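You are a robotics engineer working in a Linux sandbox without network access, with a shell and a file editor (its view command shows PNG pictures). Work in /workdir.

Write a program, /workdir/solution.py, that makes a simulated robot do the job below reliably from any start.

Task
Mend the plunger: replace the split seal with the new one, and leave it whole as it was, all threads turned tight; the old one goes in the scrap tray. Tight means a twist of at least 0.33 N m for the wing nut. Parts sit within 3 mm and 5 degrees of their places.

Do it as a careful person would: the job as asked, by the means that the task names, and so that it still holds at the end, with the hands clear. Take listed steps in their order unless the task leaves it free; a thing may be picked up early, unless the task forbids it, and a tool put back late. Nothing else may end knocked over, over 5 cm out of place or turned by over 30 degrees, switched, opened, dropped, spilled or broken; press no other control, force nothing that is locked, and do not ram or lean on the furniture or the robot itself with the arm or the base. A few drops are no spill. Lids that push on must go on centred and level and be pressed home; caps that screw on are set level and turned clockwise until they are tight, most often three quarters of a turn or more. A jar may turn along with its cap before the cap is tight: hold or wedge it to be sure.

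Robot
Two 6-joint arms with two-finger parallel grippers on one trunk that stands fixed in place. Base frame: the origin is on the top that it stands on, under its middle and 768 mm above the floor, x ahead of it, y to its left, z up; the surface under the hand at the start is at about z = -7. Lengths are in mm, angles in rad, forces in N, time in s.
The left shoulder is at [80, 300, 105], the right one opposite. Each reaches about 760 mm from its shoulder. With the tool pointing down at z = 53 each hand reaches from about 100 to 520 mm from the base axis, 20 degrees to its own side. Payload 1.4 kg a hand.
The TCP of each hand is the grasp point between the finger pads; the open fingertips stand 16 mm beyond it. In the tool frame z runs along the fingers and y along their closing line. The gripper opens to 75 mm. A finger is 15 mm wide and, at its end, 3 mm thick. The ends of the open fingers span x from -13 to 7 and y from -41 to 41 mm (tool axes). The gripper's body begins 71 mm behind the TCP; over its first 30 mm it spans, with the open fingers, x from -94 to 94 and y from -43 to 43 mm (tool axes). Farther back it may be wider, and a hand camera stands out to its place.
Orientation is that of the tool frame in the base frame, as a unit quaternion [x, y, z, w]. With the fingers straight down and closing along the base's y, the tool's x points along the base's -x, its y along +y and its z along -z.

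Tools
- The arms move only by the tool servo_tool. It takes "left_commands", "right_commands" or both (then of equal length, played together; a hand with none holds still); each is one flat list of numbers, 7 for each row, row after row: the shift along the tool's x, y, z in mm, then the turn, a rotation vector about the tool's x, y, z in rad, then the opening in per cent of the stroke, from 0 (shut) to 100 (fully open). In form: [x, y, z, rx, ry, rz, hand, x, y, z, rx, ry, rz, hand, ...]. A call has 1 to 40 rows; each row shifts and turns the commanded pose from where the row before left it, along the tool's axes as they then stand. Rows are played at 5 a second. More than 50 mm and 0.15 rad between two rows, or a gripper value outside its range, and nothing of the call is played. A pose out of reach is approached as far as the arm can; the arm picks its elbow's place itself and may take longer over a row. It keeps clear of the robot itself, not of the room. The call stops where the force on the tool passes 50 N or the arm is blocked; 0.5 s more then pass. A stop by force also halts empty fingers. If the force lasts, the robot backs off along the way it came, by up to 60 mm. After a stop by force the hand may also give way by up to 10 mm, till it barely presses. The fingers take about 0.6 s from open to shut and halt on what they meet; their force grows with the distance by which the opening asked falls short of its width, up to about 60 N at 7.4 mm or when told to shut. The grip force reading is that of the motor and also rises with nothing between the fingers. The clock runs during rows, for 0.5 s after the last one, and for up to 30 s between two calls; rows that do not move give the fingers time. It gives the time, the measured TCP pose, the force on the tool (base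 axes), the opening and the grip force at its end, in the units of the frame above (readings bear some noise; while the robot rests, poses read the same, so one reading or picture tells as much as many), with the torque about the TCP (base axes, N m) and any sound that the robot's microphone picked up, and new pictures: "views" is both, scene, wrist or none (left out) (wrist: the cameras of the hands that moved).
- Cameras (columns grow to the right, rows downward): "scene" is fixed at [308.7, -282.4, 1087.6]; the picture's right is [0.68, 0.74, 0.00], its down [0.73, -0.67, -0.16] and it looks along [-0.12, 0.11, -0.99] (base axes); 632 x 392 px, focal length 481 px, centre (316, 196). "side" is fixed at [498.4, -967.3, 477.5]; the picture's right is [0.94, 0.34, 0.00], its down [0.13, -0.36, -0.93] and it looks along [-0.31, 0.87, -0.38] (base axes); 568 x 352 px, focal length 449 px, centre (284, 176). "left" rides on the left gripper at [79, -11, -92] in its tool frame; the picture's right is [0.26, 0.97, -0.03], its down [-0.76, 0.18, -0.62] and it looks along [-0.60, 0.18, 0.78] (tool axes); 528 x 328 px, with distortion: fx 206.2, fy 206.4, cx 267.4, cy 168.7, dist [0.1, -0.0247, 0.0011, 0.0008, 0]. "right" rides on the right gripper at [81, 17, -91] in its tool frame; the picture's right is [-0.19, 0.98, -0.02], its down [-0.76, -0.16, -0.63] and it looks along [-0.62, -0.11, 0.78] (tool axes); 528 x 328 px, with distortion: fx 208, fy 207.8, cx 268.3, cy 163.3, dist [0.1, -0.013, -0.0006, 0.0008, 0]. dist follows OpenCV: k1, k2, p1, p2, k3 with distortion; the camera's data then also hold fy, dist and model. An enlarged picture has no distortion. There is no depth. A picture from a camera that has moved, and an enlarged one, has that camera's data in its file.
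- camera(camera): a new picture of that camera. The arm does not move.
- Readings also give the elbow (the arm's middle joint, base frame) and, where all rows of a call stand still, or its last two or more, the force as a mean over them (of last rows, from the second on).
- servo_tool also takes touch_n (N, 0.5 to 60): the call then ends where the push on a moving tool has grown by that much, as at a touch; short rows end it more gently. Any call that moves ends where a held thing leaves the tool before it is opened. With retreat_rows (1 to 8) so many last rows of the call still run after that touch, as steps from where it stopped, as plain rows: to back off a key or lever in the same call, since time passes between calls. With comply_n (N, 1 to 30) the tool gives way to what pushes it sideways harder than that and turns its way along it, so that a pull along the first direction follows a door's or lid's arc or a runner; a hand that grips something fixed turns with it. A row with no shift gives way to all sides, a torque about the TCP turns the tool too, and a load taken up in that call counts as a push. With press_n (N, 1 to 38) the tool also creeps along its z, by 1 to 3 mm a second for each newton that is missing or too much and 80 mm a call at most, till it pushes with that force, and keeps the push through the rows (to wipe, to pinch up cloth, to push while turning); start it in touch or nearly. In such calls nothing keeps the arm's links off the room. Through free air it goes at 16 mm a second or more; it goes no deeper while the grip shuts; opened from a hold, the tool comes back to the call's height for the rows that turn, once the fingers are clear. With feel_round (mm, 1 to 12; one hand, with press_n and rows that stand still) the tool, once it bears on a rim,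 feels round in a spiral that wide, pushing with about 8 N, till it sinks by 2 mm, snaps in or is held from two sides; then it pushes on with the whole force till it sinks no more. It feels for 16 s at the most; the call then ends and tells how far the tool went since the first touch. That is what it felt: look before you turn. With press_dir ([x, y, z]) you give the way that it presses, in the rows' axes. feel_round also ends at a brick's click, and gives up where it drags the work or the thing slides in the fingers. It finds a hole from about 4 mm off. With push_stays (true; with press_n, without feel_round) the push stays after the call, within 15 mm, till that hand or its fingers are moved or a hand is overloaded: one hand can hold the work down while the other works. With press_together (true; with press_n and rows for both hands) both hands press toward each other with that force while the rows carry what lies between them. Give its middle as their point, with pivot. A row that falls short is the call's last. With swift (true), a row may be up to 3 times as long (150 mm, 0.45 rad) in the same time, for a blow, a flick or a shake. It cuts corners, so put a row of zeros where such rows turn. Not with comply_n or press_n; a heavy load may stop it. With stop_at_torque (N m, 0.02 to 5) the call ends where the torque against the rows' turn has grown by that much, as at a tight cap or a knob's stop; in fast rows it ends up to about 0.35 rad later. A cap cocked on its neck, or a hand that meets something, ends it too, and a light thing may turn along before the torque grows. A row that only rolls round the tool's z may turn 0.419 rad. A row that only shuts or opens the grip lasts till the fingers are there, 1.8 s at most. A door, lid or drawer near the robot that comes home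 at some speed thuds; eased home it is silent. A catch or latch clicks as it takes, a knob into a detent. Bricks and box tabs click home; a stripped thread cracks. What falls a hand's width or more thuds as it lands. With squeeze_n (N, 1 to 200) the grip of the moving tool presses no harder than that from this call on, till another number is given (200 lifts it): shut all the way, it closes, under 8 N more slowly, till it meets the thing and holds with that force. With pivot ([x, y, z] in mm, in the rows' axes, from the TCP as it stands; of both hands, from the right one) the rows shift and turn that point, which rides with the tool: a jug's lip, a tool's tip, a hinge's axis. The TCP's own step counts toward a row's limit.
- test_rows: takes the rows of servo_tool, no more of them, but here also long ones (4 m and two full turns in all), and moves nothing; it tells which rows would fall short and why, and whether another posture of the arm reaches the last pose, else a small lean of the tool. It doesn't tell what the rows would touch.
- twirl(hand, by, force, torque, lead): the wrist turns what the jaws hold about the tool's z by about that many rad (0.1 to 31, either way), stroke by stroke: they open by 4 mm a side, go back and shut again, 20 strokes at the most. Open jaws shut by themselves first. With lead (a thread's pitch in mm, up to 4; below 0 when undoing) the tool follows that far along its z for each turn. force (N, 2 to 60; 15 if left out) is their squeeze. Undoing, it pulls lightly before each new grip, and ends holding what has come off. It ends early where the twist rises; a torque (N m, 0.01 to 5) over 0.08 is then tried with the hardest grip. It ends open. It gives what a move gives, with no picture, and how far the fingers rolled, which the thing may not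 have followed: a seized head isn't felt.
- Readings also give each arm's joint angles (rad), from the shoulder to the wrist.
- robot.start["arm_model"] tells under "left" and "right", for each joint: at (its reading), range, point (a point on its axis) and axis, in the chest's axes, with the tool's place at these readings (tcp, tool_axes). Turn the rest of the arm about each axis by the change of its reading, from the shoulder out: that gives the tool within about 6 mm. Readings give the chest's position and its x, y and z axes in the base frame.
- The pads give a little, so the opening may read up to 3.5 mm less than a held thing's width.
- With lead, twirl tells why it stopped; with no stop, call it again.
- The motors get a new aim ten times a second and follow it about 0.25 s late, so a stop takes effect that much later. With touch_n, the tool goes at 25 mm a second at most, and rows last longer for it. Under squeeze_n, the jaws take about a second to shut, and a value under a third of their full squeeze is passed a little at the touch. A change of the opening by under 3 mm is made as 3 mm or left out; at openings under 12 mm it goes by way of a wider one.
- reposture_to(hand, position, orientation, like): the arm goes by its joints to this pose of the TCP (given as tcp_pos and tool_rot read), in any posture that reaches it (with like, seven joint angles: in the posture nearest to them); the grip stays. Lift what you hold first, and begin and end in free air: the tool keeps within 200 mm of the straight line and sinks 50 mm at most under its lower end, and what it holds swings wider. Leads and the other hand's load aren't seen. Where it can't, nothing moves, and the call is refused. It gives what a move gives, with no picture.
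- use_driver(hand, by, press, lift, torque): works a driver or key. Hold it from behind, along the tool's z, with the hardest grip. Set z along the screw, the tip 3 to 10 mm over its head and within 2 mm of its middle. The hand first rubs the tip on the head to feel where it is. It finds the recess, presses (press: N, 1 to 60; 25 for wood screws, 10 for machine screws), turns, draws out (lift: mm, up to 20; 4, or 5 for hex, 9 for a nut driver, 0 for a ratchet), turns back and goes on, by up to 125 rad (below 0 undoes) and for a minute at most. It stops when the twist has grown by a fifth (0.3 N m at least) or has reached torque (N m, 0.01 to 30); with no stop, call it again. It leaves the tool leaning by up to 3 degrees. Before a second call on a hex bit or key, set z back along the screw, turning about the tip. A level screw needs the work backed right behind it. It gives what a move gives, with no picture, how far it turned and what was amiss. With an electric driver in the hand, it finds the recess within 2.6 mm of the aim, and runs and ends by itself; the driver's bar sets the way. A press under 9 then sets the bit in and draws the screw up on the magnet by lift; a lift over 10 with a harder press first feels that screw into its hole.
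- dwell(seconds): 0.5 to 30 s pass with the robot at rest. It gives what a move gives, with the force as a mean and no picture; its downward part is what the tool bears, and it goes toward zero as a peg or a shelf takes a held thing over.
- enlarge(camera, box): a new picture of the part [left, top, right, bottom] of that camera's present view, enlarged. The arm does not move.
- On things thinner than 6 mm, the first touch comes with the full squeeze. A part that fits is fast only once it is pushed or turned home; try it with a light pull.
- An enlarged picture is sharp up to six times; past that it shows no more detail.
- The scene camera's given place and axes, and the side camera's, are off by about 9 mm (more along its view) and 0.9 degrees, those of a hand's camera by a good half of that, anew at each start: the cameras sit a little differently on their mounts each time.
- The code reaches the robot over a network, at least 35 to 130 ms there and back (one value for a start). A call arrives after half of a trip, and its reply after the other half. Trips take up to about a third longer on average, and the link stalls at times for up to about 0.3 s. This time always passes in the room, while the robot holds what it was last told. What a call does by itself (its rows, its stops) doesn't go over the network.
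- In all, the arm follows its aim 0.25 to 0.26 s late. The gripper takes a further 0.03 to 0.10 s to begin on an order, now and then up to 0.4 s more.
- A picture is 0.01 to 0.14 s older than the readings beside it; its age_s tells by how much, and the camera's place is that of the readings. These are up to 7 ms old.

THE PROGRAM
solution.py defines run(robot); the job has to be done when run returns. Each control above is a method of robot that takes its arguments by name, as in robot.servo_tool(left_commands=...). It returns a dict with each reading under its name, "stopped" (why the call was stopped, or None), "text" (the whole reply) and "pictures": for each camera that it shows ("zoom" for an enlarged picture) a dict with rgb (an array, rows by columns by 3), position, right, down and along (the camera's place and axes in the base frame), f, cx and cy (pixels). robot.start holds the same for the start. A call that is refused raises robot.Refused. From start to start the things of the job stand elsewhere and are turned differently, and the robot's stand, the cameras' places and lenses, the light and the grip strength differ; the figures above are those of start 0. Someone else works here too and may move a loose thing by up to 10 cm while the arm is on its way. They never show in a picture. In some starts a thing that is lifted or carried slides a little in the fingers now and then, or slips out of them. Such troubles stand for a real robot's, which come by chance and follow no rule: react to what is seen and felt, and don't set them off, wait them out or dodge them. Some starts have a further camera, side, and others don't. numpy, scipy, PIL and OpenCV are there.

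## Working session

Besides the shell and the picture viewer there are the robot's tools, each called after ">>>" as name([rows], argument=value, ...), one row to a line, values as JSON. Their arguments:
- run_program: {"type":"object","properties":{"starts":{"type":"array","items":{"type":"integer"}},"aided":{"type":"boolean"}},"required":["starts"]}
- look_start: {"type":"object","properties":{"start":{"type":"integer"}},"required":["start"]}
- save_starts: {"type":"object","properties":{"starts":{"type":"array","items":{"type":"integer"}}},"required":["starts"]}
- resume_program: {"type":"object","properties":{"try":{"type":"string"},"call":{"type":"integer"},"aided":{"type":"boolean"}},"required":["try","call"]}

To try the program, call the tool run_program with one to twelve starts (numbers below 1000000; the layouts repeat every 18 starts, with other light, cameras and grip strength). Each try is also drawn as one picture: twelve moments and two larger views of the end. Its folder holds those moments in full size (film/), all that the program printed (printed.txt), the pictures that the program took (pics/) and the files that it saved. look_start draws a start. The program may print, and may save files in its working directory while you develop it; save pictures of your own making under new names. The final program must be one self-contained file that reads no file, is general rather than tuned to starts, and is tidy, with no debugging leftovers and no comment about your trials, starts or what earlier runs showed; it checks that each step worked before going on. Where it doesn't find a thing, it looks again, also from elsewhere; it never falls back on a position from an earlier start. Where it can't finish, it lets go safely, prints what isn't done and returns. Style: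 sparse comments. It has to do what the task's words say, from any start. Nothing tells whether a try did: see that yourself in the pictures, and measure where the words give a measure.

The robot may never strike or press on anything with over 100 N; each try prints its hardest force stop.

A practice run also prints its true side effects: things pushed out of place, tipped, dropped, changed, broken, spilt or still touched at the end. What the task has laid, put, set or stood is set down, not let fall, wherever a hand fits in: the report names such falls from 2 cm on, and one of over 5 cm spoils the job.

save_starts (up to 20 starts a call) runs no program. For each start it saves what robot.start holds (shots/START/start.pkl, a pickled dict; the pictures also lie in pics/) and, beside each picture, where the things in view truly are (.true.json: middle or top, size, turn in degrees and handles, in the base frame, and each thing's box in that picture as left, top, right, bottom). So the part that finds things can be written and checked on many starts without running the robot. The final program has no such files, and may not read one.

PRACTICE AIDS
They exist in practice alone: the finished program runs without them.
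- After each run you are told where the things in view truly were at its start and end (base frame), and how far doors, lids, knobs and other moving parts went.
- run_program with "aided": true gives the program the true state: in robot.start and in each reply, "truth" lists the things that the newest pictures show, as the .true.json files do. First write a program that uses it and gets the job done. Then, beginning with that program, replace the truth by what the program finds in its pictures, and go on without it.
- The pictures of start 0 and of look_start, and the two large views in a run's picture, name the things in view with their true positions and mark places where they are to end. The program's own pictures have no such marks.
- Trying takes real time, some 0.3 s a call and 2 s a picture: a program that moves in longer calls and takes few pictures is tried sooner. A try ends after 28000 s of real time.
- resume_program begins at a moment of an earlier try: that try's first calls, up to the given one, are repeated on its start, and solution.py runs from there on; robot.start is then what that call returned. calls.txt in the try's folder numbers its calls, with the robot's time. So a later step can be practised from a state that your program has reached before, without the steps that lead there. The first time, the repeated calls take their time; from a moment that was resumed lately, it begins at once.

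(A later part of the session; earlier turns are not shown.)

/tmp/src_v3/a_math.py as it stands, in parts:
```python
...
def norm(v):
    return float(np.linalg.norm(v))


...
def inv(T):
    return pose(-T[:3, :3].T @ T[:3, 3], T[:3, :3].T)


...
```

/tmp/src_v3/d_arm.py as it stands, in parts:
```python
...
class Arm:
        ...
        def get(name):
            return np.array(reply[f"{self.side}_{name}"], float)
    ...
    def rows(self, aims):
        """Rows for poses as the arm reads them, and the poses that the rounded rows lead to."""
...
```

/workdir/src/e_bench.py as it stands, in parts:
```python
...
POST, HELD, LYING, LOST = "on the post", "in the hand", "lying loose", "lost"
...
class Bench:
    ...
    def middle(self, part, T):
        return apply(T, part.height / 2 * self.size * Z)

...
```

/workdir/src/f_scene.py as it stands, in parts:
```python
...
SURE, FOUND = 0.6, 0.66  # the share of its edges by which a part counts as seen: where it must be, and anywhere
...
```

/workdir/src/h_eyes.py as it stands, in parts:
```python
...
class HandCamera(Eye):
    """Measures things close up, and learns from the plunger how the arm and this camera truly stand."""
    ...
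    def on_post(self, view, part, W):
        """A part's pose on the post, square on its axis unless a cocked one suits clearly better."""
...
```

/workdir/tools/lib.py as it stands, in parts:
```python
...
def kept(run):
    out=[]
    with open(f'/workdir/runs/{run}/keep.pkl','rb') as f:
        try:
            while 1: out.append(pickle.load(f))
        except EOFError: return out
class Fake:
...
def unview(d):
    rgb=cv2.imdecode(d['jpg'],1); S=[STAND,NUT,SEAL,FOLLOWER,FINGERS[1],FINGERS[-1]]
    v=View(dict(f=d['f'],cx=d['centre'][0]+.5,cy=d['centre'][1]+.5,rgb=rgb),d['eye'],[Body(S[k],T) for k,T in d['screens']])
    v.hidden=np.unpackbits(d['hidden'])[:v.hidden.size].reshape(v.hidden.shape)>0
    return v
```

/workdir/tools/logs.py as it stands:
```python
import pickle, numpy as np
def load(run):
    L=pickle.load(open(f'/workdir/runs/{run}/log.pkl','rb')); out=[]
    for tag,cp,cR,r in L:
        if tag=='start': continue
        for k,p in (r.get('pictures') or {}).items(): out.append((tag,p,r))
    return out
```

```bash
cd /workdir && grep -n "^tray\|in tray" runs/025_start31/log.txt | cut -c1-120; sed -n 351,470p runs/025_start31/log.txt | grep -v "settle<" | cut -c1-170 | sed -E 's/ T=\[[^]]*\]//; s/err=\[[^]]*\]//' | head -90
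```

```text
3:tray [326.54 299.09  -4.  ] 75.0 (135, 99) 0.9462712652250648
196:tray [328.55 285.25   1.46] 72.0 (135, 99) 0.6739639706784226
210:in tray 25 [0.63 0.67]
DROP wing nut [ 60.62 122.56 173.34]
   #323 t=494 travel<centre_over_stud n=3 p=[296.2 290.7 174.7] roll=57  F=[0.9 0.2 0.3] w=26.6 g=0.1   heard: thu
   #324 t=498 travel<centre_over_stud n=14 p=[238.  168.5 131.4] roll=105  F=[0.9 0.  0.6] w=0.0 g=0.0   
TROUBLE the wing nut has slipped
   #325 t=499 recover<attempt n=1 p=[238.6 168.7 131.3] roll=104  F=[ 0.6 -0.4 -0.3] w=0.0 g=0.0   
   #326 t=500 jaws<recover n=2 p=[238.6 168.7 131.3] roll=104  F=[0.6 0.2 0.2] w=0.0 g=0.1   
   #327 t=502 rise<recover n=5 p=[238.  169.6 147. ] roll=104  F=[-1.6  1.3 -1. ] w=0.0 g=0.1   
   #328 t=503 rise<over_post n=1 p=[238.3 168.8 147. ] roll=104  F=[-0.6  0.3 -1.1] w=74.9 g=0.0   
choose [235.76 168.21 146.  ] 0 0 15
travel [235.76 168.21 146.  ] 108 18
   #331 t=507 travel<over_post n=18 p=[234.9 169.6 144. ] roll=0  F=[-1.9  1.3 -1.8] w=74.9 g=0.1   
inspect wing nut on the post [-0.1 0.4 -0.4 | -0.4 0.0 -0.2] 0.85 0.38 off seat [0.0 0.0 0.0 | 0.1 1.0 154.7] tilt 0 TRUE [314.0, 293.0, 13.0] t90
choose [ 60.1   10.   182.46] 0 509 38
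travel [ 60.1   11.12 182.42] 140 14
   #335 t=518 travel<stand_aside n=14 p=[ 61.6   9.3 184.5] roll=-0  F=[-1.3  0.9  0.3] w=74.9 g=0.0   
recognise Scene wing nut [380.96 304.62  10.52] tilt 0 0.45 0.45 TRUE [314.0, 293.0, 13.0] t90
recognise Scene wing nut [229.83 145.01  16.84] tilt 86 0.05 0.54 TRUE [314.0, 293.0, 13.0] t90
recognise Scene wing nut [314.19 293.86  21.55] tilt 90 0.35 0.89 TRUE [314.0, 293.0, 13.0] t90
choose [319.46 296.52  38.68] -12 1768 24
travel [319.46 296.52  65.56] 525 23
   #342 t=536 travel<pick_up n=23 p=[317.9 297.1  64.6] roll=-12  F=[-1.4 -0.3  0.4] w=54.0 g=0.1   
recognise HandCamera wing nut [310.02 296.93  15.19] tilt 92 0.72 0.72 TRUE [314.0, 293.0, 13.0] t90
choose [314.6  299.84  32.26] -12 1972 24
   #345 t=542 pick_up<take n=2 p=[314.6 299.4  45.7] roll=-12  F=[0.8 0.5 0.3] w=54.0 g=0.1   
   #348 t=547 jaws<close_on n=2 p=[313.9 299.6  31.6] roll=-12  F=[-0.6 -0.9  0.3] w=0.0 g=11.3 {'squeeze_n': 40.
TROUBLE the fingers missed the wing nut
   #349 t=548 recover<attempt n=1 p=[314.4 298.9  31.1] roll=-12  F=[0.5 0.5 1.2] w=0.0 g=11.7   
   #350 t=550 rise<recover n=12 p=[312.9 298.9  76. ] roll=-12  F=[ 0.   0.2 -0.7] w=0.0 g=11.4   
choose [313.88 300.    32.04] -11 1997 24
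travel [313.88 300.    59.61] 432 7
   #353 t=553 travel<pick_up n=7 p=[314.6 299.6  58.7] roll=-11  F=[-1.8 -0.2 -0.1] w=54.2 g=0.1   
recognise HandCamera wing nut [293.85 289.78  12.93] tilt 88 0.52 0.71 TRUE [297.0, 288.0, 12.0] t90
choose [295.16 286.85  23.52] 111 6040 31
travel [295.16 286.85  58.23] 518 29
   #357 t=565 travel<pick_up n=29 p=[294.1 285.3  58. ] roll=111  F=[0.5 0.5 0.8] w=54.2 g=0.0   
recognise HandCamera wing nut [296.76 289.92  12.3 ] tilt 90 0.76 0.76 TRUE [297.0, 288.0, 12.0] t90
choose [297.66 283.84  23.22] 111 7876 31
   #360 t=572 pick_up<take n=3 p=[298.6 284.2  45. ] roll=111  F=[-0.4  0.8  1. ] w=54.2 g=0.1   
   #362 t=579 jaws<close_on n=2 p=[298.7 284.6  22.1] roll=110  F=[ 0.3 -0.1 -0.1] w=8.9 g=37.3 {'squeeze_n': 40.0}
   #363 t=580 rise<pick_up n=5 p=[293.9 285.5  43.9] roll=110  F=[-0.2 -0.1 -1.3] w=8.9 g=37.0   
held wing nut [9.9 -11.6 -7.1 | -35.4 18.5 -11.2] tilt 43 0.47 TRUE [305.0, 268.0, 34.0] t173
TROUBLE the wing nut is not in the fingers as it should be
   #365 t=583 recover<attempt n=2 p=[291.1 286.5  41.7] roll=110  F=[ 0.5 -0.6 -0.3] w=8.9 g=37.4   
   #366 t=584 jaws<recover n=2 p=[291.  286.5  41.6] roll=110  F=[ 0.6 -0.1 -1.1] w=8.9 g=37.3   
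   #367 t=587 rise<recover n=10 p=[292.2 286.2  76.6] roll=110  F=[-0.9  0.8 -1.2] w=8.9 g=37.1   
held wing nut [9.7 -11.5 -6.6 | -35.4 19.3 -6.5] tilt 45 0.50 TRUE [304.0, 268.0, 67.0] t173
choose [270.44 472.05  24.75] -44 452 60
park lean 33.0 room [ 92.57  86.99  94.85  79.65  90.67 106.32 103.66 116.73 109.46  86.   117.16  87.57]
travel [270.44 472.05  49.75] 204 28
   #371 t=596 travel<park n=28 p=[265.1 471.1  59.9] roll=-45  F=[-0.7 -0.6  2.7] w=8.2 g=40.7   
   #372 t=597 lower<release n=5 p=[263.1 472.6  52. ] roll=-46  F=[-0.8  0.5  8.3] w=8.4 g=41.8   
   #374 t=600 lower<release n=5 p=[260.8 473.4  43.4] roll=-47  F=[-1.2  1.4  7.8] w=8.4 g=41.4   
   #375 t=601 lower<release n=2 p=[260.5 473.6  41.4] roll=-47  F=[-1.4  1.   9.6] w=8.4 g=41.2   
   #376 t=602 lower<release n=2 p=[259.3 473.6  35.9] roll=-47  F=[-2.7  0.7  7.4] w=8.4 g=41.1   
   #377 t=603 lower<release n=2 p=[258.6 473.8  31.6] roll=-47  F=[-1.4  0.1  7.7] w=8.4 g=41.7   
   #378 t=604 lower<release n=2 p=[259.6 473.5  27.9] roll=-47  F=[-1.6  1.2 10.8] w=8.4 g=41.2   
   #379 t=605 lower<release n=3 p=[259.6 473.5  27.6] roll=-47  F=[-1.2  1.4 13. ] w=8.2 g=41.0   
   #380 t=606 rise<lower n=5 p=[263.3 473.   28.1] roll=-46  F=[-2.4 -1.4 -0.4] w=8.2 g=40.6   
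   #381 t=608 jaws<release n=2 p=[267.8 473.3  26. ] roll=-45  F=[-0.5 -0.2  1.4] w=20.2 g=0.0   
   #382 t=610 release<park n=6 p=[272.9 473.8  50.3] roll=-44  F=[-0.1  0.6 -0.4] w=20.2 g=0.2   
recognise HandCamera wing nut [246.15 451.86  15.88] tilt 92 0.31 0.70 TRUE [250.0, 448.0, 12.0] t90
choose [242.14 459.64  24.7 ] -103 1099 35
travel [242.14 459.64  59.08] 187 22
   #386 t=620 travel<pick_up n=22 p=[246.4 462.4  52.1] roll=-102  F=[-0.5 -0.1  0.7] w=54.2 g=0.0   
recognise HandCamera wing nut [245.09 451.11  13.15] tilt 89 0.73 0.80 TRUE [250.0, 448.0, 12.0] t90
choose [241.37 459.04  22.2 ] -104 1123 35
   #389 t=626 pick_up<take n=2 p=[242.7 459.7  42. ] roll=-104  F=[0.5 2.3 1.4] w=54.2 g=0.0   
   #392 t=630 jaws<close_on n=2 p=[243.4 455.5  22.8] roll=-103  F=[-0.1  0.5  6.3] w=39.1 g=39.7 {'squeeze_n': 40
   #393 t=631 rise<pick_up n=5 p=[240.5 461.   38.5] roll=-104  F=[ 0.1 -0.2 -1.3] w=39.1 g=39.8   
held wing nut [-0.5 1.7 -1.3 | 1.0 -0.4 1.6] tilt 55 0.98 TRUE [247.0, 455.0, 27.0] t88
choose [275.39 473.12  20.72] -44 452 60
park lean 29.999999999999996 room [ 92.57  86.99  94.85  79.65  90.67 106.32 103.66 116.73 109.46  86.   117.16  87.57]
travel [275.39 473.12  45.72] 151 19
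   #397 t=637 travel<park n=19 p=[272.3 478.   46.6] roll=-45  F=[-0.7  0.1  4.1] w=39.1 g=39.4   
   #398 t=638 lower<release n=4 p=[268.2 477.1  44. ] roll=-46  F=[ 1.3 -0.4  9.3] w=39.1 g=38.8   
   #400 t=640 lower<release n=4 p=[264.9 477.1  43.5] roll=-47  F=[ 1.5  1.4 11.4] w=39.1 g=39.3   
   #401 t=642 rise<lower n=5 p=[265.2 475.   45.8] roll=-47  F=[-3.2 -0.6  1.8] w=39.1 g=39.5   
   #402 t=643 jaws<release n=2 p=[274.4 474.3  37.1] roll=-45  F=[ 0.5  0.  -0.4] w=51.1 g=0.2   
   #403 t=645 release<park n=7 p=[275.8 473.4  72.3] roll=-43  F=[ 2.3  0.4 -0.8] w=51.1 g=0.0   
recognise HandCamera wing nut [254.56 458.74  40.3 ] tilt 161 0.48 0.56 TRUE [259.0, 455.0, 12.0] t0
TROUBLE the wing nut is not where it should lie
   #405 t=651 recover<attempt n=3 p=[277.8 473.5  65. ] roll=-43  F=[-3.2 -0.9 -1.1] w=51.1 g=0.1   
   #406 t=653 rise<recover n=4 p=[277.6 473.7  75.3] roll=-42  F=[3.8 3.2 0.5] w=51.1 g=0.0   
choose [ 94.83 496.96 182.46] 0 703 38
travel [ 94.64 495.86 182.42] 120 20
   #409 t=658 travel<stand_aside n=20 p=[ 96.5 497.6 174.4] roll=0  F=[0.3 1.1 0.1] w=74.9 g=0.0   
recognise Scene wing nut [259.33 462.65  10.84] tilt 0 0.89 0.89 TRUE [259.0, 455.0, 12.0] t0
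choose [259.35 462.65  20.21] 39 236 6
travel [259.35 462.65  55.6 ] 74 11
   #414 t=665 travel<pick_up n=11 p=[259.  460.9  54.3] roll=39  F=[-0.6  0.4  0.7] w=36.0 g=0.0   
```

View /workdir/runs/025_start31/film.png

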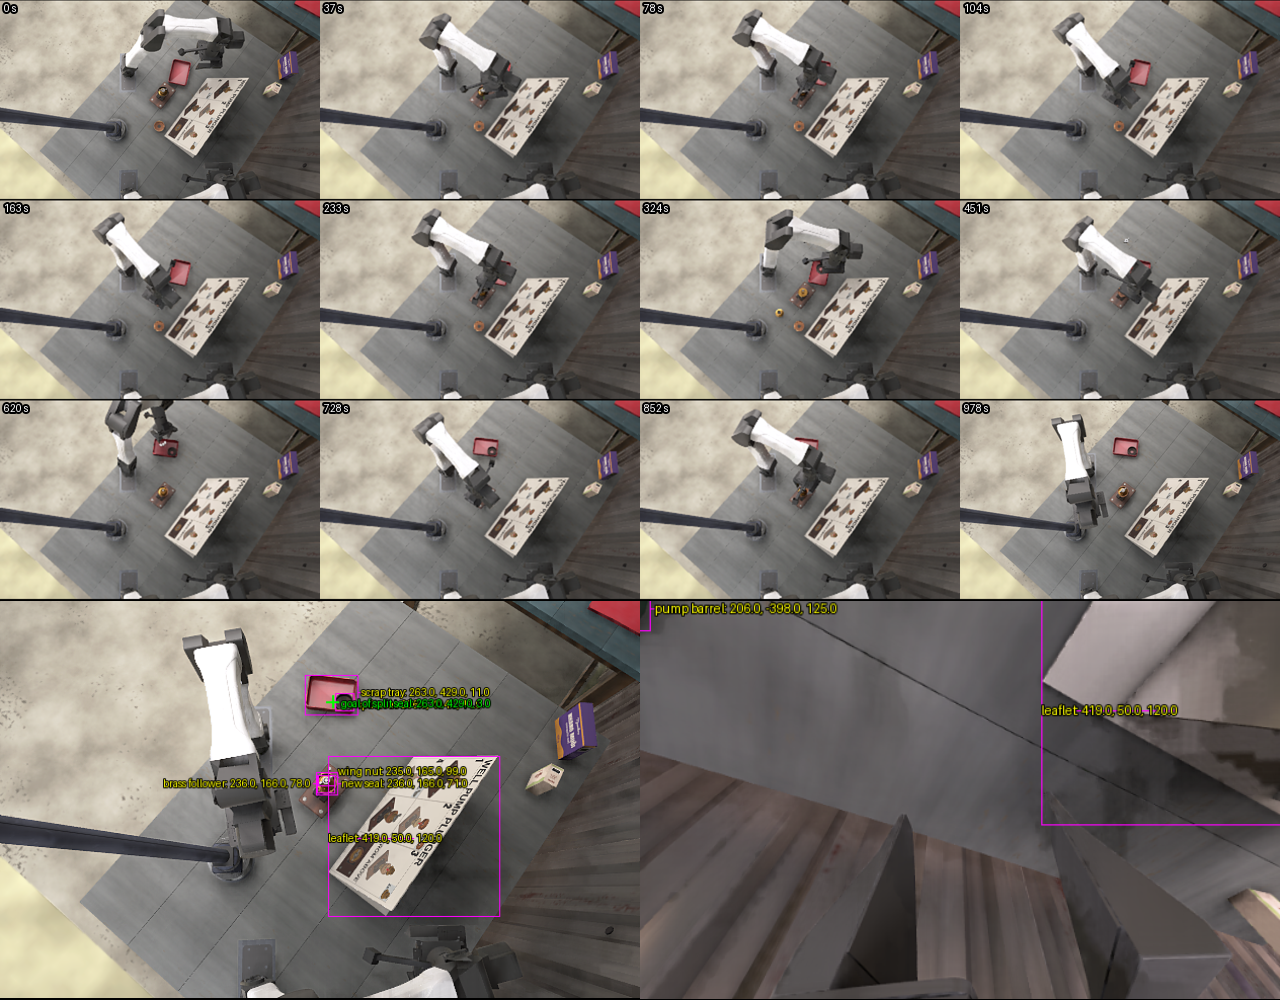

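```bash
cd /workdir && f(){ sed -n $2p runs/025_start$1/log.txt | grep -v "settle<\|^travel\|recover\|lower<" | cut -c1-170 | sed -E 's/ T=\[[^]]*\]//; s/err=\[[^]]*\]//; s/ +/ /g'; }; echo == 24; f 24 135,166; echo == 83; f 83 375,415; echo == 22; f 22 408,580 | grep -v "^ #.*\(travel\|pick_up<take\|rise\|release<\)"
```

```text
== 24
recognise Scene wing nut [ 296.39 -155.43 3.77] tilt 78 0.32 0.76 TRUE [304.0, -168.0, 6.0] t80
recognise Scene wing nut [ 317.91 -161.16 2.91] tilt 91 0.26 0.34 TRUE [304.0, -168.0, 6.0] t80
recognise Scene wing nut [422.18 38.5 8.23] tilt 92 0.03 0.12 TRUE [304.0, -168.0, 6.0] t80
recognise Scene wing nut [ 609.02 -405.4 12.17] tilt 63 0.19 0.39 TRUE [304.0, -168.0, 6.0] t80
recognise Scene wing nut [477.9 -90.62 14.68] tilt 116 0.24 0.48 TRUE [304.0, -168.0, 6.0] t80
recognise Scene wing nut [ 75.95 -272.07 6.74] tilt 79 0.20 0.49 TRUE [304.0, -168.0, 6.0] t80
choose [ 304.42 -154.88 24.29] -116 6091 42
 #131 t=249 travel<pick_up n=23 p=[ 298.4 -158.3 56.3] roll=-115 F=[-0.4 -0.5 0.3] w=57.1 g=0.1 
recognise HandCamera wing nut [ 294.58 -157.99 2.57] tilt 79 0.91 0.91 TRUE [304.0, -168.0, 6.0] t80
choose [ 292.07 -166.94 19.72] -101 1623 31
 #135 t=253 travel<pick_up n=15 p=[ 293.2 -167.2 47.1] roll=-101 F=[1. 0.6 0.8] w=57.1 g=0.0 
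recognise HandCamera wing nut [ 296.19 -158.67 1.24] tilt 80 0.92 0.92 TRUE [304.0, -168.0, 6.0] t80
choose [ 293.76 -167.56 18.08] -102 1717 31
 #138 t=255 pick_up<take n=2 p=[ 293.8 -167.9 33.8] roll=-102 F=[ 1.2 0. -0.1] w=57.1 g=0.1 
 #145 t=262 jaws<close_on n=2 p=[ 295.7 -168.1 13. ] roll=-101 F=[ 0.1 -0.2 -0.5] w=0.4 g=0.1 {'squeeze_n': 40.
TROUBLE the fingers missed the wing nut
choose [ 294.94 -169.73 17.62] 83 1381 31
 #150 t=276 travel<pick_up n=47 p=[ 287.1 -168.1 62.5] roll=80 F=[1. 1.4 1.3] w=56.7 g=0.1 
 #151 t=278 travel<pick_up n=47 p=[ 297.3 -170.2 39.3] roll=83 F=[-0.7 0.5 0.5] w=56.7 g=0.1 
recognise HandCamera wing nut [348.25 908.5 5.51] tilt 15 0.65 0.85 TRUE [301.0, -114.0, 3.0] t132
TROUBLE the place is out of the arm's reach
== 83
recognise Scene wing nut [538.26 186.79 8.25] tilt 105 0.27 0.52 TRUE [343.0, 185.0, 5.0] t131
recognise Scene wing nut [408.62 81.79 6.91] tilt 110 0.36 0.46 TRUE [343.0, 185.0, 5.0] t131
recognise Scene wing nut [376.58 102.21 25.52] tilt 90 0.22 0.64 TRUE [343.0, 185.0, 5.0] t131
recognise Scene wing nut [589.15 228.69 5.58] tilt 91 0.18 0.47 TRUE [343.0, 185.0, 5.0] t131
choose [339.67 194.62 20.65] 77 1835 34
 #350 t=552 travel<pick_up n=32 p=[339.7 194.6 58.5] roll=77 F=[0.5 0.2 0.7] w=51.2 g=0.0 
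recognise HandCamera wing nut [330.27 186.23 4.67] tilt 132 0.83 0.83 TRUE [343.0, 185.0, 5.0] t131
choose [334.31 192.23 14.76] 78 1945 35
 #353 t=558 pick_up<take n=2 p=[334.1 193.1 39.4] roll=78 F=[0.2 0.7 0.5] w=51.2 g=0.1 
 #359 t=565 jaws<close_on n=2 p=[334.7 192.4 14.7] roll=78 F=[ 1.1 0.3 -0.3] w=36.8 g=34.0 {'squeeze_n': 40.0}
 #360 t=566 rise<pick_up n=5 p=[333. 192.6 36.3] roll=78 F=[ 1.2 -0.4 -0.6] w=36.8 g=34.6 
held wing nut [0.8 0.8 -0.4 | 0.4 -0.3 -0.3] tilt 104 0.90 TRUE [341.0, 185.0, 27.0] t131
choose [321.17 244.38 18.13] 0 366 60
park lean 18.0 room [ 99.99 132.2 111.33 135.25 89.87 109.81 109.28 133.36 90.61 90.45 115.01 99.79]
 #364 t=572 travel<park n=18 p=[320.7 245.1 42.7] roll=-0 F=[ 0.2 -0.1 0.2] w=36.8 g=34.2 
DROP wing nut [-34.16 136.84 34.15]
TROUBLE the wing nut has slipped
choose [159.9 126.59 177.91] 0 230 38
 #375 t=589 travel<stand_aside n=16 p=[161.2 126.4 176.5] roll=-0 F=[ 0.4 -0.5 0. ] w=74.4 g=0.0 
recognise Scene wing nut [353.19 239.79 12.88] tilt 92 0.34 0.82 TRUE [361.0, 236.0, 6.0] t90
choose [343.02 241.94 21.38] -2 867 24
 #380 t=597 travel<pick_up n=15 p=[342.2 241.5 55. ] roll=-2 F=[ 1.3 -0.1 0.7] w=50.4 g=0.1 
recognise HandCamera wing nut [1255.35 157.61 14.26] tilt 114 0.51 0.74 TRUE [361.0, 236.0, 6.0] t90
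TROUBLE the place is out of the arm's reach
== 22
recognise Scene wing nut [ 256.97 -333.29 3.33] tilt 95 0.37 0.75 TRUE [256.0, -332.0, 2.0] t90
recognise Scene wing nut [ 230.42 -143.27 13.85] tilt 111 0.25 0.54 TRUE [256.0, -332.0, 2.0] t90
recognise Scene wing nut [ 230.42 -143.22 13.53] tilt 110 0.37 0.57 TRUE [256.0, -332.0, 2.0] t90
recognise Scene wing nut [ 95.08 -291.2 4.93] tilt 105 0.30 0.48 TRUE [256.0, -332.0, 2.0] t90
recognise Scene wing nut [ 260. -175. 4.65] tilt 0 0.00 0.00 TRUE [256.0, -332.0, 2.0] t90
recognise Scene wing nut [202.49 -47.11 5.52] tilt 69 0.37 0.49 TRUE [256.0, -332.0, 2.0] t90
choose [ 260.37 -325.04 20.77] -79 2136 37
recognise HandCamera wing nut [ 254.98 -334.68 3.83] tilt 93 0.87 0.87 TRUE [256.0, -332.0, 2.0] t90
choose [ 258.79 -326.44 21.67] -78 1480 37
 #397 t=674 jaws<close_on n=2 p=[ 255.3 -325.8 22. ] roll=-78 F=[ 1. -0.2 3.1] w=0.0 g=42.7 {'squeeze_n': 40
TROUBLE the fingers missed the wing nut
choose [ 258.79 -326.44 21.67] -78 1517 37
recognise HandCamera wing nut [ 249.83 -338.37 7.93] tilt 89 0.34 0.71 TRUE [248.0, -344.0, 2.0] t90
choose [ 245.25 -330.08 24.96] -28 1693 32
recognise HandCamera wing nut [ 246.8 -338.8 7.26] tilt 90 0.66 0.66 TRUE [248.0, -344.0, 2.0] t90
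choose [ 241.89 -330.77 24.05] -26 1421 32
 #413 t=702 jaws<close_on n=2 p=[ 241.7 -330.5 23.2] roll=-26 F=[ 0. -1.1 0.1] w=0.0 g=42.2 {'squeeze_n': 40.0}
TROUBLE the fingers missed the wing nut
choose [ 242.44 -331.1 24.23] -27 1360 32
recognise HandCamera wing nut [ 256.67 -341.23 4.78] tilt 89 0.64 0.80 TRUE [256.0, -341.0, 2.0] t90
choose [ 254.85 -337.47 15.28] -48 1643 27
recognise HandCamera wing nut [ 256.24 -341.62 3.16] tilt 91 0.77 0.77 TRUE [256.0, -341.0, 2.0] t90
choose [ 253.23 -337.76 13.51] -44 1583 26
 #428 t=726 jaws<close_on n=2 p=[ 253. -337.1 12.9] roll=-44 F=[-0.9 0. 1.9] w=35.8 g=32.8 {'squeeze_n'
held wing nut [0.3 0.6 -0.6 | -0.6 0.5 1.3] tilt 83 0.93 TRUE [251.0, -340.0, 23.0] t90
choose [ 259.96 -354.84 15.94] -46 442 60
park lean 0.0 room [ 94.42 101.81 88.57 96.28 88.06 81.51 89.63 75.59 88.18 77.11 94.06 74.93]
 #439 t=737 jaws<release n=2 p=[ 260.2 -354.9 14.7] roll=-46 F=[-1.2 0.5 0.4] w=47.8 g=0.0 
recognise HandCamera wing nut [ 260.92 -358.46 2.74] tilt 82 0.73 0.73 TRUE [261.0, -357.0, 2.0] t90
choose [ 258. -353.69 13.47] -47 1371 26
recognise HandCamera wing nut [ 261.66 -358.44 2.48] tilt 88 0.78 0.78 TRUE [261.0, -357.0, 2.0] t90
choose [ 259.57 -353.19 12.95] -47 1532 27
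 #451 t=756 jaws<close_on n=2 p=[ 260.8 -353.5 13.4] roll=-47 F=[-0.9 0.3 2.3] w=35.8 g=33.1 {'squeeze_n': 
DROP wing nut [ 52.41 -157.57 18.13]
held wing nut [1.8 -0.4 -0.0 | -0.6 -1.8 1.5] tilt 77 0.97 TRUE [260.0, -358.0, 23.0] t89
choose [ 259.97 -355. 17.77] -46 442 60
park lean 0.0 room [ 94.42 101.81 88.57 96.28 88.06 81.51 89.63 75.59 88.18 77.11 94.06 74.93]
 #463 t=769 jaws<release n=2 p=[ 259.1 -355.8 15.9] roll=-46 F=[ 0.3 0. -0.8] w=47.8 g=0.0 
recognise HandCamera wing nut [ 259.54 -358.95 2.85] tilt 90 0.73 0.80 TRUE [260.0, -358.0, 2.0] t90
choose [ 256.96 -353.96 13.13] -45 1487 26
recognise HandCamera wing nut [ 260.74 -358.75 2.69] tilt 91 0.78 0.78 TRUE [260.0, -358.0, 2.0] t90
choose [ 257.62 -354.08 12.91] -43 1514 25
 #478 t=790 jaws<close_on n=2 p=[ 255.8 -354.6 12.9] roll=-42 F=[-1. 0.3 3.4] w=35.8 g=33.0 {'squeeze_n': 
held wing nut [-1.2 -1.2 -0.2 | -0.4 0.5 1.3] tilt 79 0.96 TRUE [261.0, -358.0, 22.0] t90
choose [ 259.72 -354.27 16.87] -46 442 60
park lean 0.0 room [ 94.42 101.81 88.57 96.28 88.06 81.51 89.63 75.59 88.18 77.11 94.06 74.93]
 #489 t=801 jaws<release n=2 p=[ 260.9 -354.8 14.6] roll=-46 F=[ 0.1 -0.4 0.8] w=47.8 g=0.1 
recognise HandCamera wing nut [ 261.81 -358.02 2.45] tilt 80 0.70 0.70 TRUE [262.0, -357.0, 2.0] t90
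choose [ 258.23 -353.65 13.28] -46 1434 25
recognise HandCamera wing nut [ 263.45 -358.34 2.13] tilt 91 0.68 0.81 TRUE [262.0, -357.0, 2.0] t90
choose [ 260.86 -353.36 12.36] -46 1536 26
 #505 t=823 jaws<close_on n=2 p=[ 259.5 -353.7 12.7] roll=-46 F=[0.5 0.9 2. ] w=35.8 g=32.7 {'squeeze_n': 40
held wing nut [-0.7 -0.8 0.2 | -0.1 -0.2 1.7] tilt 79 0.99 TRUE [259.0, -358.0, 21.0] t89
choose [ 259.79 -354.45 16.95] -46 442 60
park lean 0.0 room [ 94.42 101.81 88.57 96.28 88.06 81.51 89.63 75.59 88.18 77.11 94.06 74.93]
 #517 t=834 jaws<release n=2 p=[ 260.1 -354.5 14.6] roll=-46 F=[-0.7 0. -0.1] w=47.8 g=0.2 
recognise HandCamera wing nut [ 261.45 -357.27 3.17] tilt 81 0.73 0.73 TRUE [261.0, -356.0, 2.0] t90
choose [ 257.93 -352.86 13.94] -46 1378 25
recognise HandCamera wing nut [ 262.69 -357.14 2.61] tilt 87 0.76 0.76 TRUE [261.0, -356.0, 2.0] t90
choose [ 260.02 -352.22 13.09] -46 1448 26
 #527 t=852 jaws<close_on n=2 p=[ 258.6 -353. 12.4] roll=-45 F=[-0.6 -0.2 1.8] w=36.0 g=32.5 {'squeeze_n': 
held wing nut [-0.8 -0.9 0.3 | -2.4 -1.2 1.8] tilt 77 0.99 TRUE [261.0, -357.0, 24.0] t90
choose [ 259.81 -354.66 16.58] -46 442 60
park lean 0.0 room [ 94.42 101.81 88.57 96.28 88.06 81.51 89.63 75.59 88.18 77.11 94.06 74.93]
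 #538 t=863 jaws<release n=2 p=[ 259.6 -354.6 13.5] roll=-46 F=[ 0.5 0.1 -0.2] w=47.8 g=0.0 
recognise HandCamera wing nut [ 260.39 -357.24 2.09] tilt 90 0.66 0.71 TRUE [260.0, -356.0, 2.0] t90
TROUBLE the wing nut cannot be stood up
```

```bash
cd /workdir
f(){ sed -n $2p runs/025_start$1/log.txt | grep -v "settle<\|^travel\|recover\|lower<\|^choose" | cut -c1-190 | sed -E 's/ +/ /g'; }; n=$(grep -n "nut entered" runs/025_start22/log.txt | head -1 | cut -d: -f1); f 22 $((n-12)),$((n+14)); echo ...;  sed -n $((n+14)),857p runs/025_start22/log.txt | grep "^inspect\|^pull" | sed -E 's/.*off seat//' | cut -c1-80; echo; f 22 860,876; echo == 31;  f 31 458,470
```

```text
 #627 t=980 pick_up<take n=2 p=[ 264.2 -383.5 37.7] roll=53 err=[0.3 0.1 0.6 | 0.1 0.1 -0.3] F=[1. 0.3 0.4] T=[ 0.03 -0.01 0.01] w=34.8 g=0.0 
 #630 t=984 jaws<close_on n=2 p=[ 264.6 -384.4 12.1] roll=53 err=[0.7 -0.7 -0.4 | 0.0 -0.3 -0.1] F=[1. 1.1 0.3] T=[-0.01 0. -0.01] w=15.4 g=35.5 {'squeeze_n': 40.0} 
 #631 t=985 rise<pick_up n=5 p=[ 262.6 -384.3 34.2] roll=53 err=[-1.4 -0.6 -3.3 | 0.1 0.1 0.0] F=[-0.1 -0.2 -0.5] T=[ 0. -0.03 0.03] w=15.4 g=35.2 
held wing nut [0.5 -0.8 0.4 | 0.5 -0.1 0.2] tilt 1 0.98 TRUE [261.0, -383.0, 25.0] t0
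 #635 t=991 travel<centre_over_stud n=21 p=[ 207.7 -197. 127.3] roll=90 err=[-0.5 -1.4 -3.0 | -0.1 -0.0 0.1] F=[-0.3 -1.6 -1.1] T=[0.05 0. 0.01] w=15.4 g=35.3 
inspect wing nut in the hand [-0.5 0.4 -0.1 | 0.2 -0.2 -0.1] 0.89 0.94 off seat [0.1 -1.8 18.9 | -0.1 0.2 33.9] tilt 0 TRUE [207.0, -198.0, 117.0] t1
 #638 t=994 rise<start_thread n=6 p=[ 208.1 -194.8 118.7] roll=90 err=[0.5 0.5 6.4 | 0.3 -0.3 0.2] F=[1.9 0.7 6.2] T=[-0.1 0.26 0.02] w=15.4 g=35.6 
nut entered 1.5752730374858714 6.416398693713063
 #639 t=1000 start_thread<screw_on n=29 p=[ 208.6 -196.4 116.8] roll=-89 err=[-0.7 -1.8 2.1 | -0.6 0.2 0.9] F=[0.8 0.4 1.6] T=[ 0.13 -0.2 0.08] w=15.4 g=36.1 {'stop_at_torque': 0.3} 
 #640 t=1001 rise<start_thread n=1 p=[ 208.7 -196.6 116.9] roll=-89 err=[-0.6 -2.0 1.1 | -0.5 0.2 0.8] F=[-2.3 -0.3 0.5] T=[-0.01 -0.21 -0.02] w=15.4 g=35.9 
 #641 t=1003 jaws<let_go n=2 p=[ 208.8 -196.6 116.8] roll=-89 err=[-0.5 -2.0 1.0 | -0.6 0.3 0.6] F=[ 0.2 0.5 -0.1] T=[-0.05 0. 0.04] w=51.4 g=0.0 
 #642 t=1008 twist<grip_nut n=25 p=[ 209.4 -195.7 119.5] roll=92 err=[1.0 0.3 1.8 | 0.3 -0.0 -0.3] F=[-1.6 -0.5 -0.7] T=[-0.01 -0.02 -0.04] w=51.4 g=0.1 
inspect wing nut on the post [-0.4 -0.1 0.1 | 0.3 -0.2 -0.2] 0.86 0.92 off seat [0.6 0.2 9.7 | 0.9 0.6 35.4] tilt 1 TRUE [207.0, -196.0, 108.0] t0
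 #646 t=1013 jaws<close_on n=2 p=[ 208.3 -195.3 119.6] roll=92 err=[0.3 0.7 0.6 | 0.2 -0.3 -0.1] F=[0.8 0.3 1.1] T=[-0.04 0.02 0. ] w=15.1 g=55.2 {'squeeze_n': 60} 
 #647 t=1019 twist<run_down n=25 p=[ 208.4 -196.3 118. ] roll=-89 err=[0.0 -0.4 1.3 | -0.2 -0.2 0.6] F=[2.5 2.7 4.4] T=[-0.3 0.19 0.01] w=15.1 g=55.3 {'stop_at_torque': 0.3} 
 #648 t=1020 jaws<let_go n=2 p=[ 208.3 -196.3 117.8] roll=-89 err=[-0.1 -0.4 1.1 | -0.1 -0.1 0.5] F=[-0.6 1.1 1.3] T=[-0.04 0. 0.06] w=51.1 g=0.1 
 #649 t=1026 twist<grip_nut n=25 p=[ 208. -195.1 118.6] roll=90 err=[-0.4 0.9 0.4 | -0.1 -0.2 -0.2] F=[ 1.3 -0.6 2.1] T=[0.01 0.03 0.01] w=51.1 g=0.0 
inspect wing nut on the post [-0.8 0.7 -0.0 | 0.2 -0.3 -0.0] 0.85 0.87 off seat [-0.1 1.7 6.9 | 0.7 1.0 35.0] tilt 1 TRUE [207.0, -196.0, 108.0] t0
 #652 t=1030 jaws<close_on n=2 p=[ 208.2 -195.2 116.3] roll=91 err=[0.7 0.1 0.1 | -0.0 -0.3 -0.1] F=[0.4 0. 0.1] T=[-0.02 0. -0.03] w=15.1 g=54.9 {'squeeze_n': 60} 
...
 [-0.1 1.8 6.2 | 0.8 1.0 34.8] tilt 1 TRUE [207.0, -196.0, 107.0] t0
 [0.2 1.0 6.6 | 1.6 1.1 35.0] tilt 2 TRUE [207.0, -196.0, 106.0] t0
 [-0.1 1.9 5.0 | 2.7 0.8 35.3] tilt 3 TRUE [207.0, -196.0, 105.0] t0
 [1.4 -1.2 7.6 | -1.3 -0.2 34.7] tilt 1 TRUE [207.0, -196.0, 105.0] t0
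 [1.0 -0.5 6.1 | -0.1 0.3 34.8] tilt 0 TRUE [207.0, -196.0, 104.0] t0
 [-0.2 1.8 2.6 | 1.7 1.5 35.0] tilt 2 TRUE [207.0, -196.0, 103.0] t0
 [1.4 -1.1 5.4 | -1.2 -0.3 34.8] tilt 1 TRUE [207.0, -196.0, 103.0] t0
 [-0.0 -0.0 4.0 | -0.2 -0.1 33.2] tilt 0 TRUE [207.0, -196.0, 102.0] t0
 [-0.0 -0.0 3.9 | -0.2 -0.1 33.1] tilt 0 TRUE [207.0, -196.0, 102.0] t0
 [-0.0 0.0 2.8 | -0.2 0.2 37.4] tilt 0 TRUE [207.0, -196.0, 102.0] t0
 [-0.0 0.0 3.7 | -0.2 0.1 34.4] tilt 0 TRUE [207.0, -196.0, 103.0] t0
pull 8 0.0954648582249149
 [-0.0 0.0 4.5 | -0.2 0.1 33.8] tilt 0 TRUE [207.0, -196.0, 103.0] t0
pull 8 0.09667037898557851
 [0.1 1.5 6.5 | 0.8 0.9 31.5] tilt 1 TRUE [207.0, -196.0, 104.0] t0
pull 8 0.49885710864109
 [1.0 -0.5 4.9 | -1.2 0.1 32.9] tilt 1 TRUE [207.0, -196.0, 105.0] t0
pull 10.558312861188961 0.3958689244953746
 [1.1 -0.5 5.6 | -1.1 -0.1 32.5] tilt 1 TRUE [207.0, -196.0, 105.0] t0
pull 11.105082870628742 0.39744160672285034
 [0.9 -0.3 6.6 | -1.3 -0.1 32.1] tilt 2 TRUE [207.0, -196.0, 106.0] t0
pull 9.209957231349438 0.49808227558884255
 [-0.0 0.0 8.3 | -0.2 0.1 35.1] tilt 0 TRUE [207.0, -196.0, 107.0] t0
pull 8 0.2996551086127113
 [-0.0 0.0 9.3 | -0.1 0.1 33.4] tilt 0 TRUE [207.0, -196.0, 108.0] t0
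pull 8 0.39685975602390045
 [0.9 -0.3 8.6 | -1.2 0.3 30.9] tilt 1 TRUE [207.0, -196.0, 108.0] t0
pull 10.561892144141092 0.29929999722035916
 [1.3 -1.0 8.6 | -2.0 -0.1 32.4] tilt 2 TRUE [207.0, -196.0, 109.0] t0
pull 14.971828133096698 13.793922012315889

held wing nut [0.1 -0.7 1.1 | 0.9 1.3 -0.2] tilt 3 0.96 TRUE [205.0, -197.0, 141.0] t0
 #819 t=1387 travel<centre_over_stud n=10 p=[ 206.9 -195.3 132.4] roll=60 err=[-1.2 1.4 1.3 | 0.1 -0.3 0.2] F=[0.4 0.7 0.7] T=[-0.03 0.02 0.02] w=15.4 g=34.3 
inspect wing nut in the hand [-0.2 -0.5 0.2 | 0.2 -0.2 0.1] 0.90 0.91 off seat [-0.7 1.6 23.1 | 1.7 -0.4 -176.1] tilt 1 TRUE [205.0, -196.0, 124.0] t3
 #828 t=1395 rise<start_thread n=6 p=[ 206.2 -197.6 120.4] roll=60 err=[-1.6 -0.4 7.2 | 0.5 -0.7 -0.3] F=[0.7 0.9 5.8] T=[0.06 0.06 0.02] w=15.4 g=34.7 
nut entered 0.7885745921507805 7.165891196331927
TROUBLE the wing nut does not go onto the stud
== 31
 #425 t=683 travel<centre_over_stud n=23 p=[236.9 167.6 123.2] roll=90 err=[1.1 -0.5 -7.8 | -0.3 0.2 -0.2] F=[0.5 0. 0. ] T=[-0.01 0.02 0.02] w=16.8 g=34.8 
inspect wing nut in the hand [-0.7 -0.6 -1.1 | -0.0 -0.0 -0.4] 0.84 0.86 off seat [0.8 -1.7 14.2 | -0.6 -2.1 -175.8] tilt 1 TRUE [237.0, 166.0, 110.0] t1
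 #434 t=691 rise<start_thread n=6 p=[235.3 168.1 120.6] roll=90 err=[-0.6 -0.9 8.5 | -0.8 -0.8 -0.0] F=[1.4 0.5 8.6] T=[ 0.14 0.12 -0.04] w=16.8 g=34.8 
nut entered -0.4574803084184538 8.489579149882715
TROUBLE the wing nut does not go onto the stud
```

```bash
cd /workdir && for d in runs/02[345]_start*; do echo -n "$(basename $d | sed 's/_start/:/')="; grep "^nut entered" $d/log.txt | awk '{printf "%.1f,", $3}'; echo -n " "; done; echo; cat tools/lib.py | head -60; cat tools/t8.py
```

```text
023:1=3.6, 023:13=3.2, 023:14=1.8, 023:16=4.2, 023:17=5.6, 023:2=0.8, 023:4=1.5, 023:47=0.3,4.1, 023:6=5.2, 023:7=5.2, 023:8=5.0, 023:9=2.0, 024:18=2.9, 024:19=3.2, 024:20=1.0, 024:21=4.8, 024:23= 024:25= 024:26=4.9, 024:28=3.0, 024:30=-0.7,-3.7,2.5, 024:31= 024:33= 024:35=5.9, 025:101=3.7, 025:18= 025:22=1.6,0.8,2.7, 025:23=0.6,3.7, 025:24= 025:25=-2.3,-0.1,1.1, 025:27=3.7, 025:31=-0.5,0.9, 025:32=0.3,0.9, 025:33=1.0, 025:34=3.4, 025:83= 
import sys,glob,time,pickle; sys.path[:0]=['/workdir/tools','/workdir/exp']
from logs import load; from montage import montage; from truths import truth,start
for _f in sorted(glob.glob('/workdir/src/*.py')): exec(compile(open(_f).read(),_f,'exec'))
np.set_printoptions(precision=2, suppress=True, linewidth=200)
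def kept(run):
    out=[]
    with open(f'/workdir/runs/{run}/keep.pkl','rb') as f:
        try:
            while 1: out.append(pickle.load(f))
        except EOFError: return out
class Fake:
    def __init__(s,n): s.start=start(n)

def unview(d):
    rgb=cv2.imdecode(d['jpg'],1); S=[STAND,NUT,SEAL,FOLLOWER,FINGERS[1],FINGERS[-1]]
    v=View(dict(f=d['f'],cx=d['centre'][0]+.5,cy=d['centre'][1]+.5,rgb=rgb),d['eye'],[Body(S[k],T) for k,T in d['screens']])
    v.hidden=np.unpackbits(d['hidden'])[:v.hidden.size].reshape(v.hidden.shape)>0
    return v
# replay kept 'recognise' views: t8.py run...
exec(open('/workdir/tools/lib.py').read())
shot=keep=lambda *a,**k:None
out=[]; say=lambda *a: out.append(' '.join(map(str,a)))
ims=[]
for run in sys.argv[1:]:
    run=run.split('/')[-1]
    for tag,call,d in kept(run):
        if tag!='recognise': continue
        e=Eye(); e.bench=b=Bench(Fake(0)); b.size,b.W=d['size'],d['W']; v=unview(d['view']); v.screens=[s for s in v.screens if s.shape is not STAND]
        e.bench_view=lambda *a: v; e.robot=type('R',(),dict(truth=d['truth'])); part=b.parts[d['part']]
        t=time.time(); T,met,_=e.recognise(part,d['T']); tr=d['truth'].get('brass follower' if part.name=='follower' else part.name)
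        there=norm((b.middle(part,T)-tr['centre'])[:2])<18; good=there and abs(slope(T)/DEG-tr['tilt'])<10
        flag='' if (good and met>.75) or (not there and met<.5) else '<<<<'
        print(run,call,len(Outline(v,[b.body(part,T)]).index),out[-1][14:],f'{time.time()-t:.1f}s',flag)
        if flag:
            im=draw(v,[b.body(part,T)]); cv2.putText(im,f'{run} {call} {met:.2f}',(5,20),0,.6,(255,255,0),2); ims.append(im)
if ims: montage(ims[:16],'/workdir/view/m.png',4)
```

```bash
cd /workdir && cat tools/sub.py && cat > tools/t9.py <<'E'
# replay kept on-post 'inspect' views: t9.py run...
exec(open('/workdir/tools/lib.py').read())
shot=keep=say=lambda *a,**k:None
from multiprocessing import Pool
def one(run):
    run=run.split('/')[-1]; rows={}
    for tag,call,d in kept(run):
        if tag!='inspect' or d['parts'][d['part']][0]!=POST: continue
        e=HandCamera.__new__(HandCamera); e.bench=b=Bench(Fake(0)); b.size,b.W=d['size'],d['W']; v=unview(d['view']); part=b.parts[d['part']]
        T,met=e.on_post(v,part,d['W']); tr=d['truth'].get('brass follower' if part.name=='follower' else part.name)
        L=inv(d['W'])@T
        if met>SURE and tr['tilt']<2: rows.setdefault(part.name,[]).append((b.middle(part,L)[2]-tr['centre'][2],norm(L[:2,3])>0.01,met))
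    s=run
    for k,r in rows.items():
        r=np.array(r); s+=f" | {k[:4]} n={len(r)} med={np.median(r[:,0]):.1f} max={np.abs(r[:,0]-np.median(r[:,0])).max():.1f} cocked={int(r[:,1].sum())} low={r[:,2].min():.2f}"
    return s
with Pool(4) as p: print(*p.map(one,sys.argv[1:]),sep='\n')
E
nproc; time OMP_NUM_THREADS=1 python3 tools/t9.py runs/025_start{22,31,101,25,32,33,34,27}
```

```text
def sub(f,old,new,n=1):
    f='/workdir/src/'+f if '/' not in f else f
    s=open(f).read(); assert s.count(old)>=1,('missing',f,old[:60]); assert n==0 or s.count(old)==n,('count',s.count(old),f,old[:60]); open(f,'w').write(s.replace(old,new))
def swap(f,a,b,new):
    """replace from marker a up to (not incl.) marker b"""
    f='/workdir/src/'+f if '/' not in f else f
    s=open(f).read(); i=s.index(a); j=s.index(b,i+1) if b else len(s); open(f,'w').write(s[:i]+new+s[j:])
2
025_start22 | wing n=53 med=6.2 max=2.1 cocked=29 low=0.84 | foll n=2 med=7.0 max=0.5 cocked=1 low=0.88 | new  n=1 med=6.1 max=0.0 cocked=0 low=0.97
025_start31 | wing n=26 med=-1.3 max=0.7 cocked=0 low=0.86 | foll n=2 med=0.1 max=0.2 cocked=0 low=0.92 | new  n=1 med=0.1 max=0.0 cocked=0 low=0.91
025_start101 | wing n=22 med=1.3 max=0.8 cocked=0 low=0.92 | foll n=5 med=4.0 max=3.5 cocked=1 low=0.80 | spli n=1 med=1.5 max=0.0 cocked=0 low=1.00 | new  n=1 med=1.6 max=0.0 cocked=0 low=0.95
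025_start25 | wing n=20 med=7.6 max=1.2 cocked=0 low=0.82 | foll n=2 med=7.2 max=0.0 cocked=0 low=0.95 | new  n=1 med=6.6 max=0.0 cocked=0 low=0.98
025_start32 | wing n=32 med=4.1 max=0.8 cocked=0 low=0.86 | foll n=2 med=4.8 max=0.2 cocked=0 low=0.92 | spli n=1 med=4.1 max=0.0 cocked=0 low=0.96 | new  n=1 med=4.1 max=0.0 cocked=0 low=0.96
025_start33 | wing n=28 med=7.2 max=1.2 cocked=0 low=0.80 | foll n=2 med=8.7 max=0.6 cocked=0 low=0.83 | new  n=1 med=7.3 max=0.0 cocked=0 low=0.94
025_start34 | wing n=26 med=0.3 max=0.9 cocked=0 low=0.77 | foll n=2 med=1.7 max=0.3 cocked=0 low=0.78 | spli n=1 med=1.0 max=0.0 cocked=0 low=0.94 | new  n=1 med=1.1 max=0.0 cocked=0 low=0.97
025_start27 | wing n=25 med=0.3 max=0.9 cocked=0 low=0.85 | foll n=1 med=0.9 max=0.0 cocked=0 low=0.95
real	3m2.050s
user	5m28.160s
sys	0m3.308s
```

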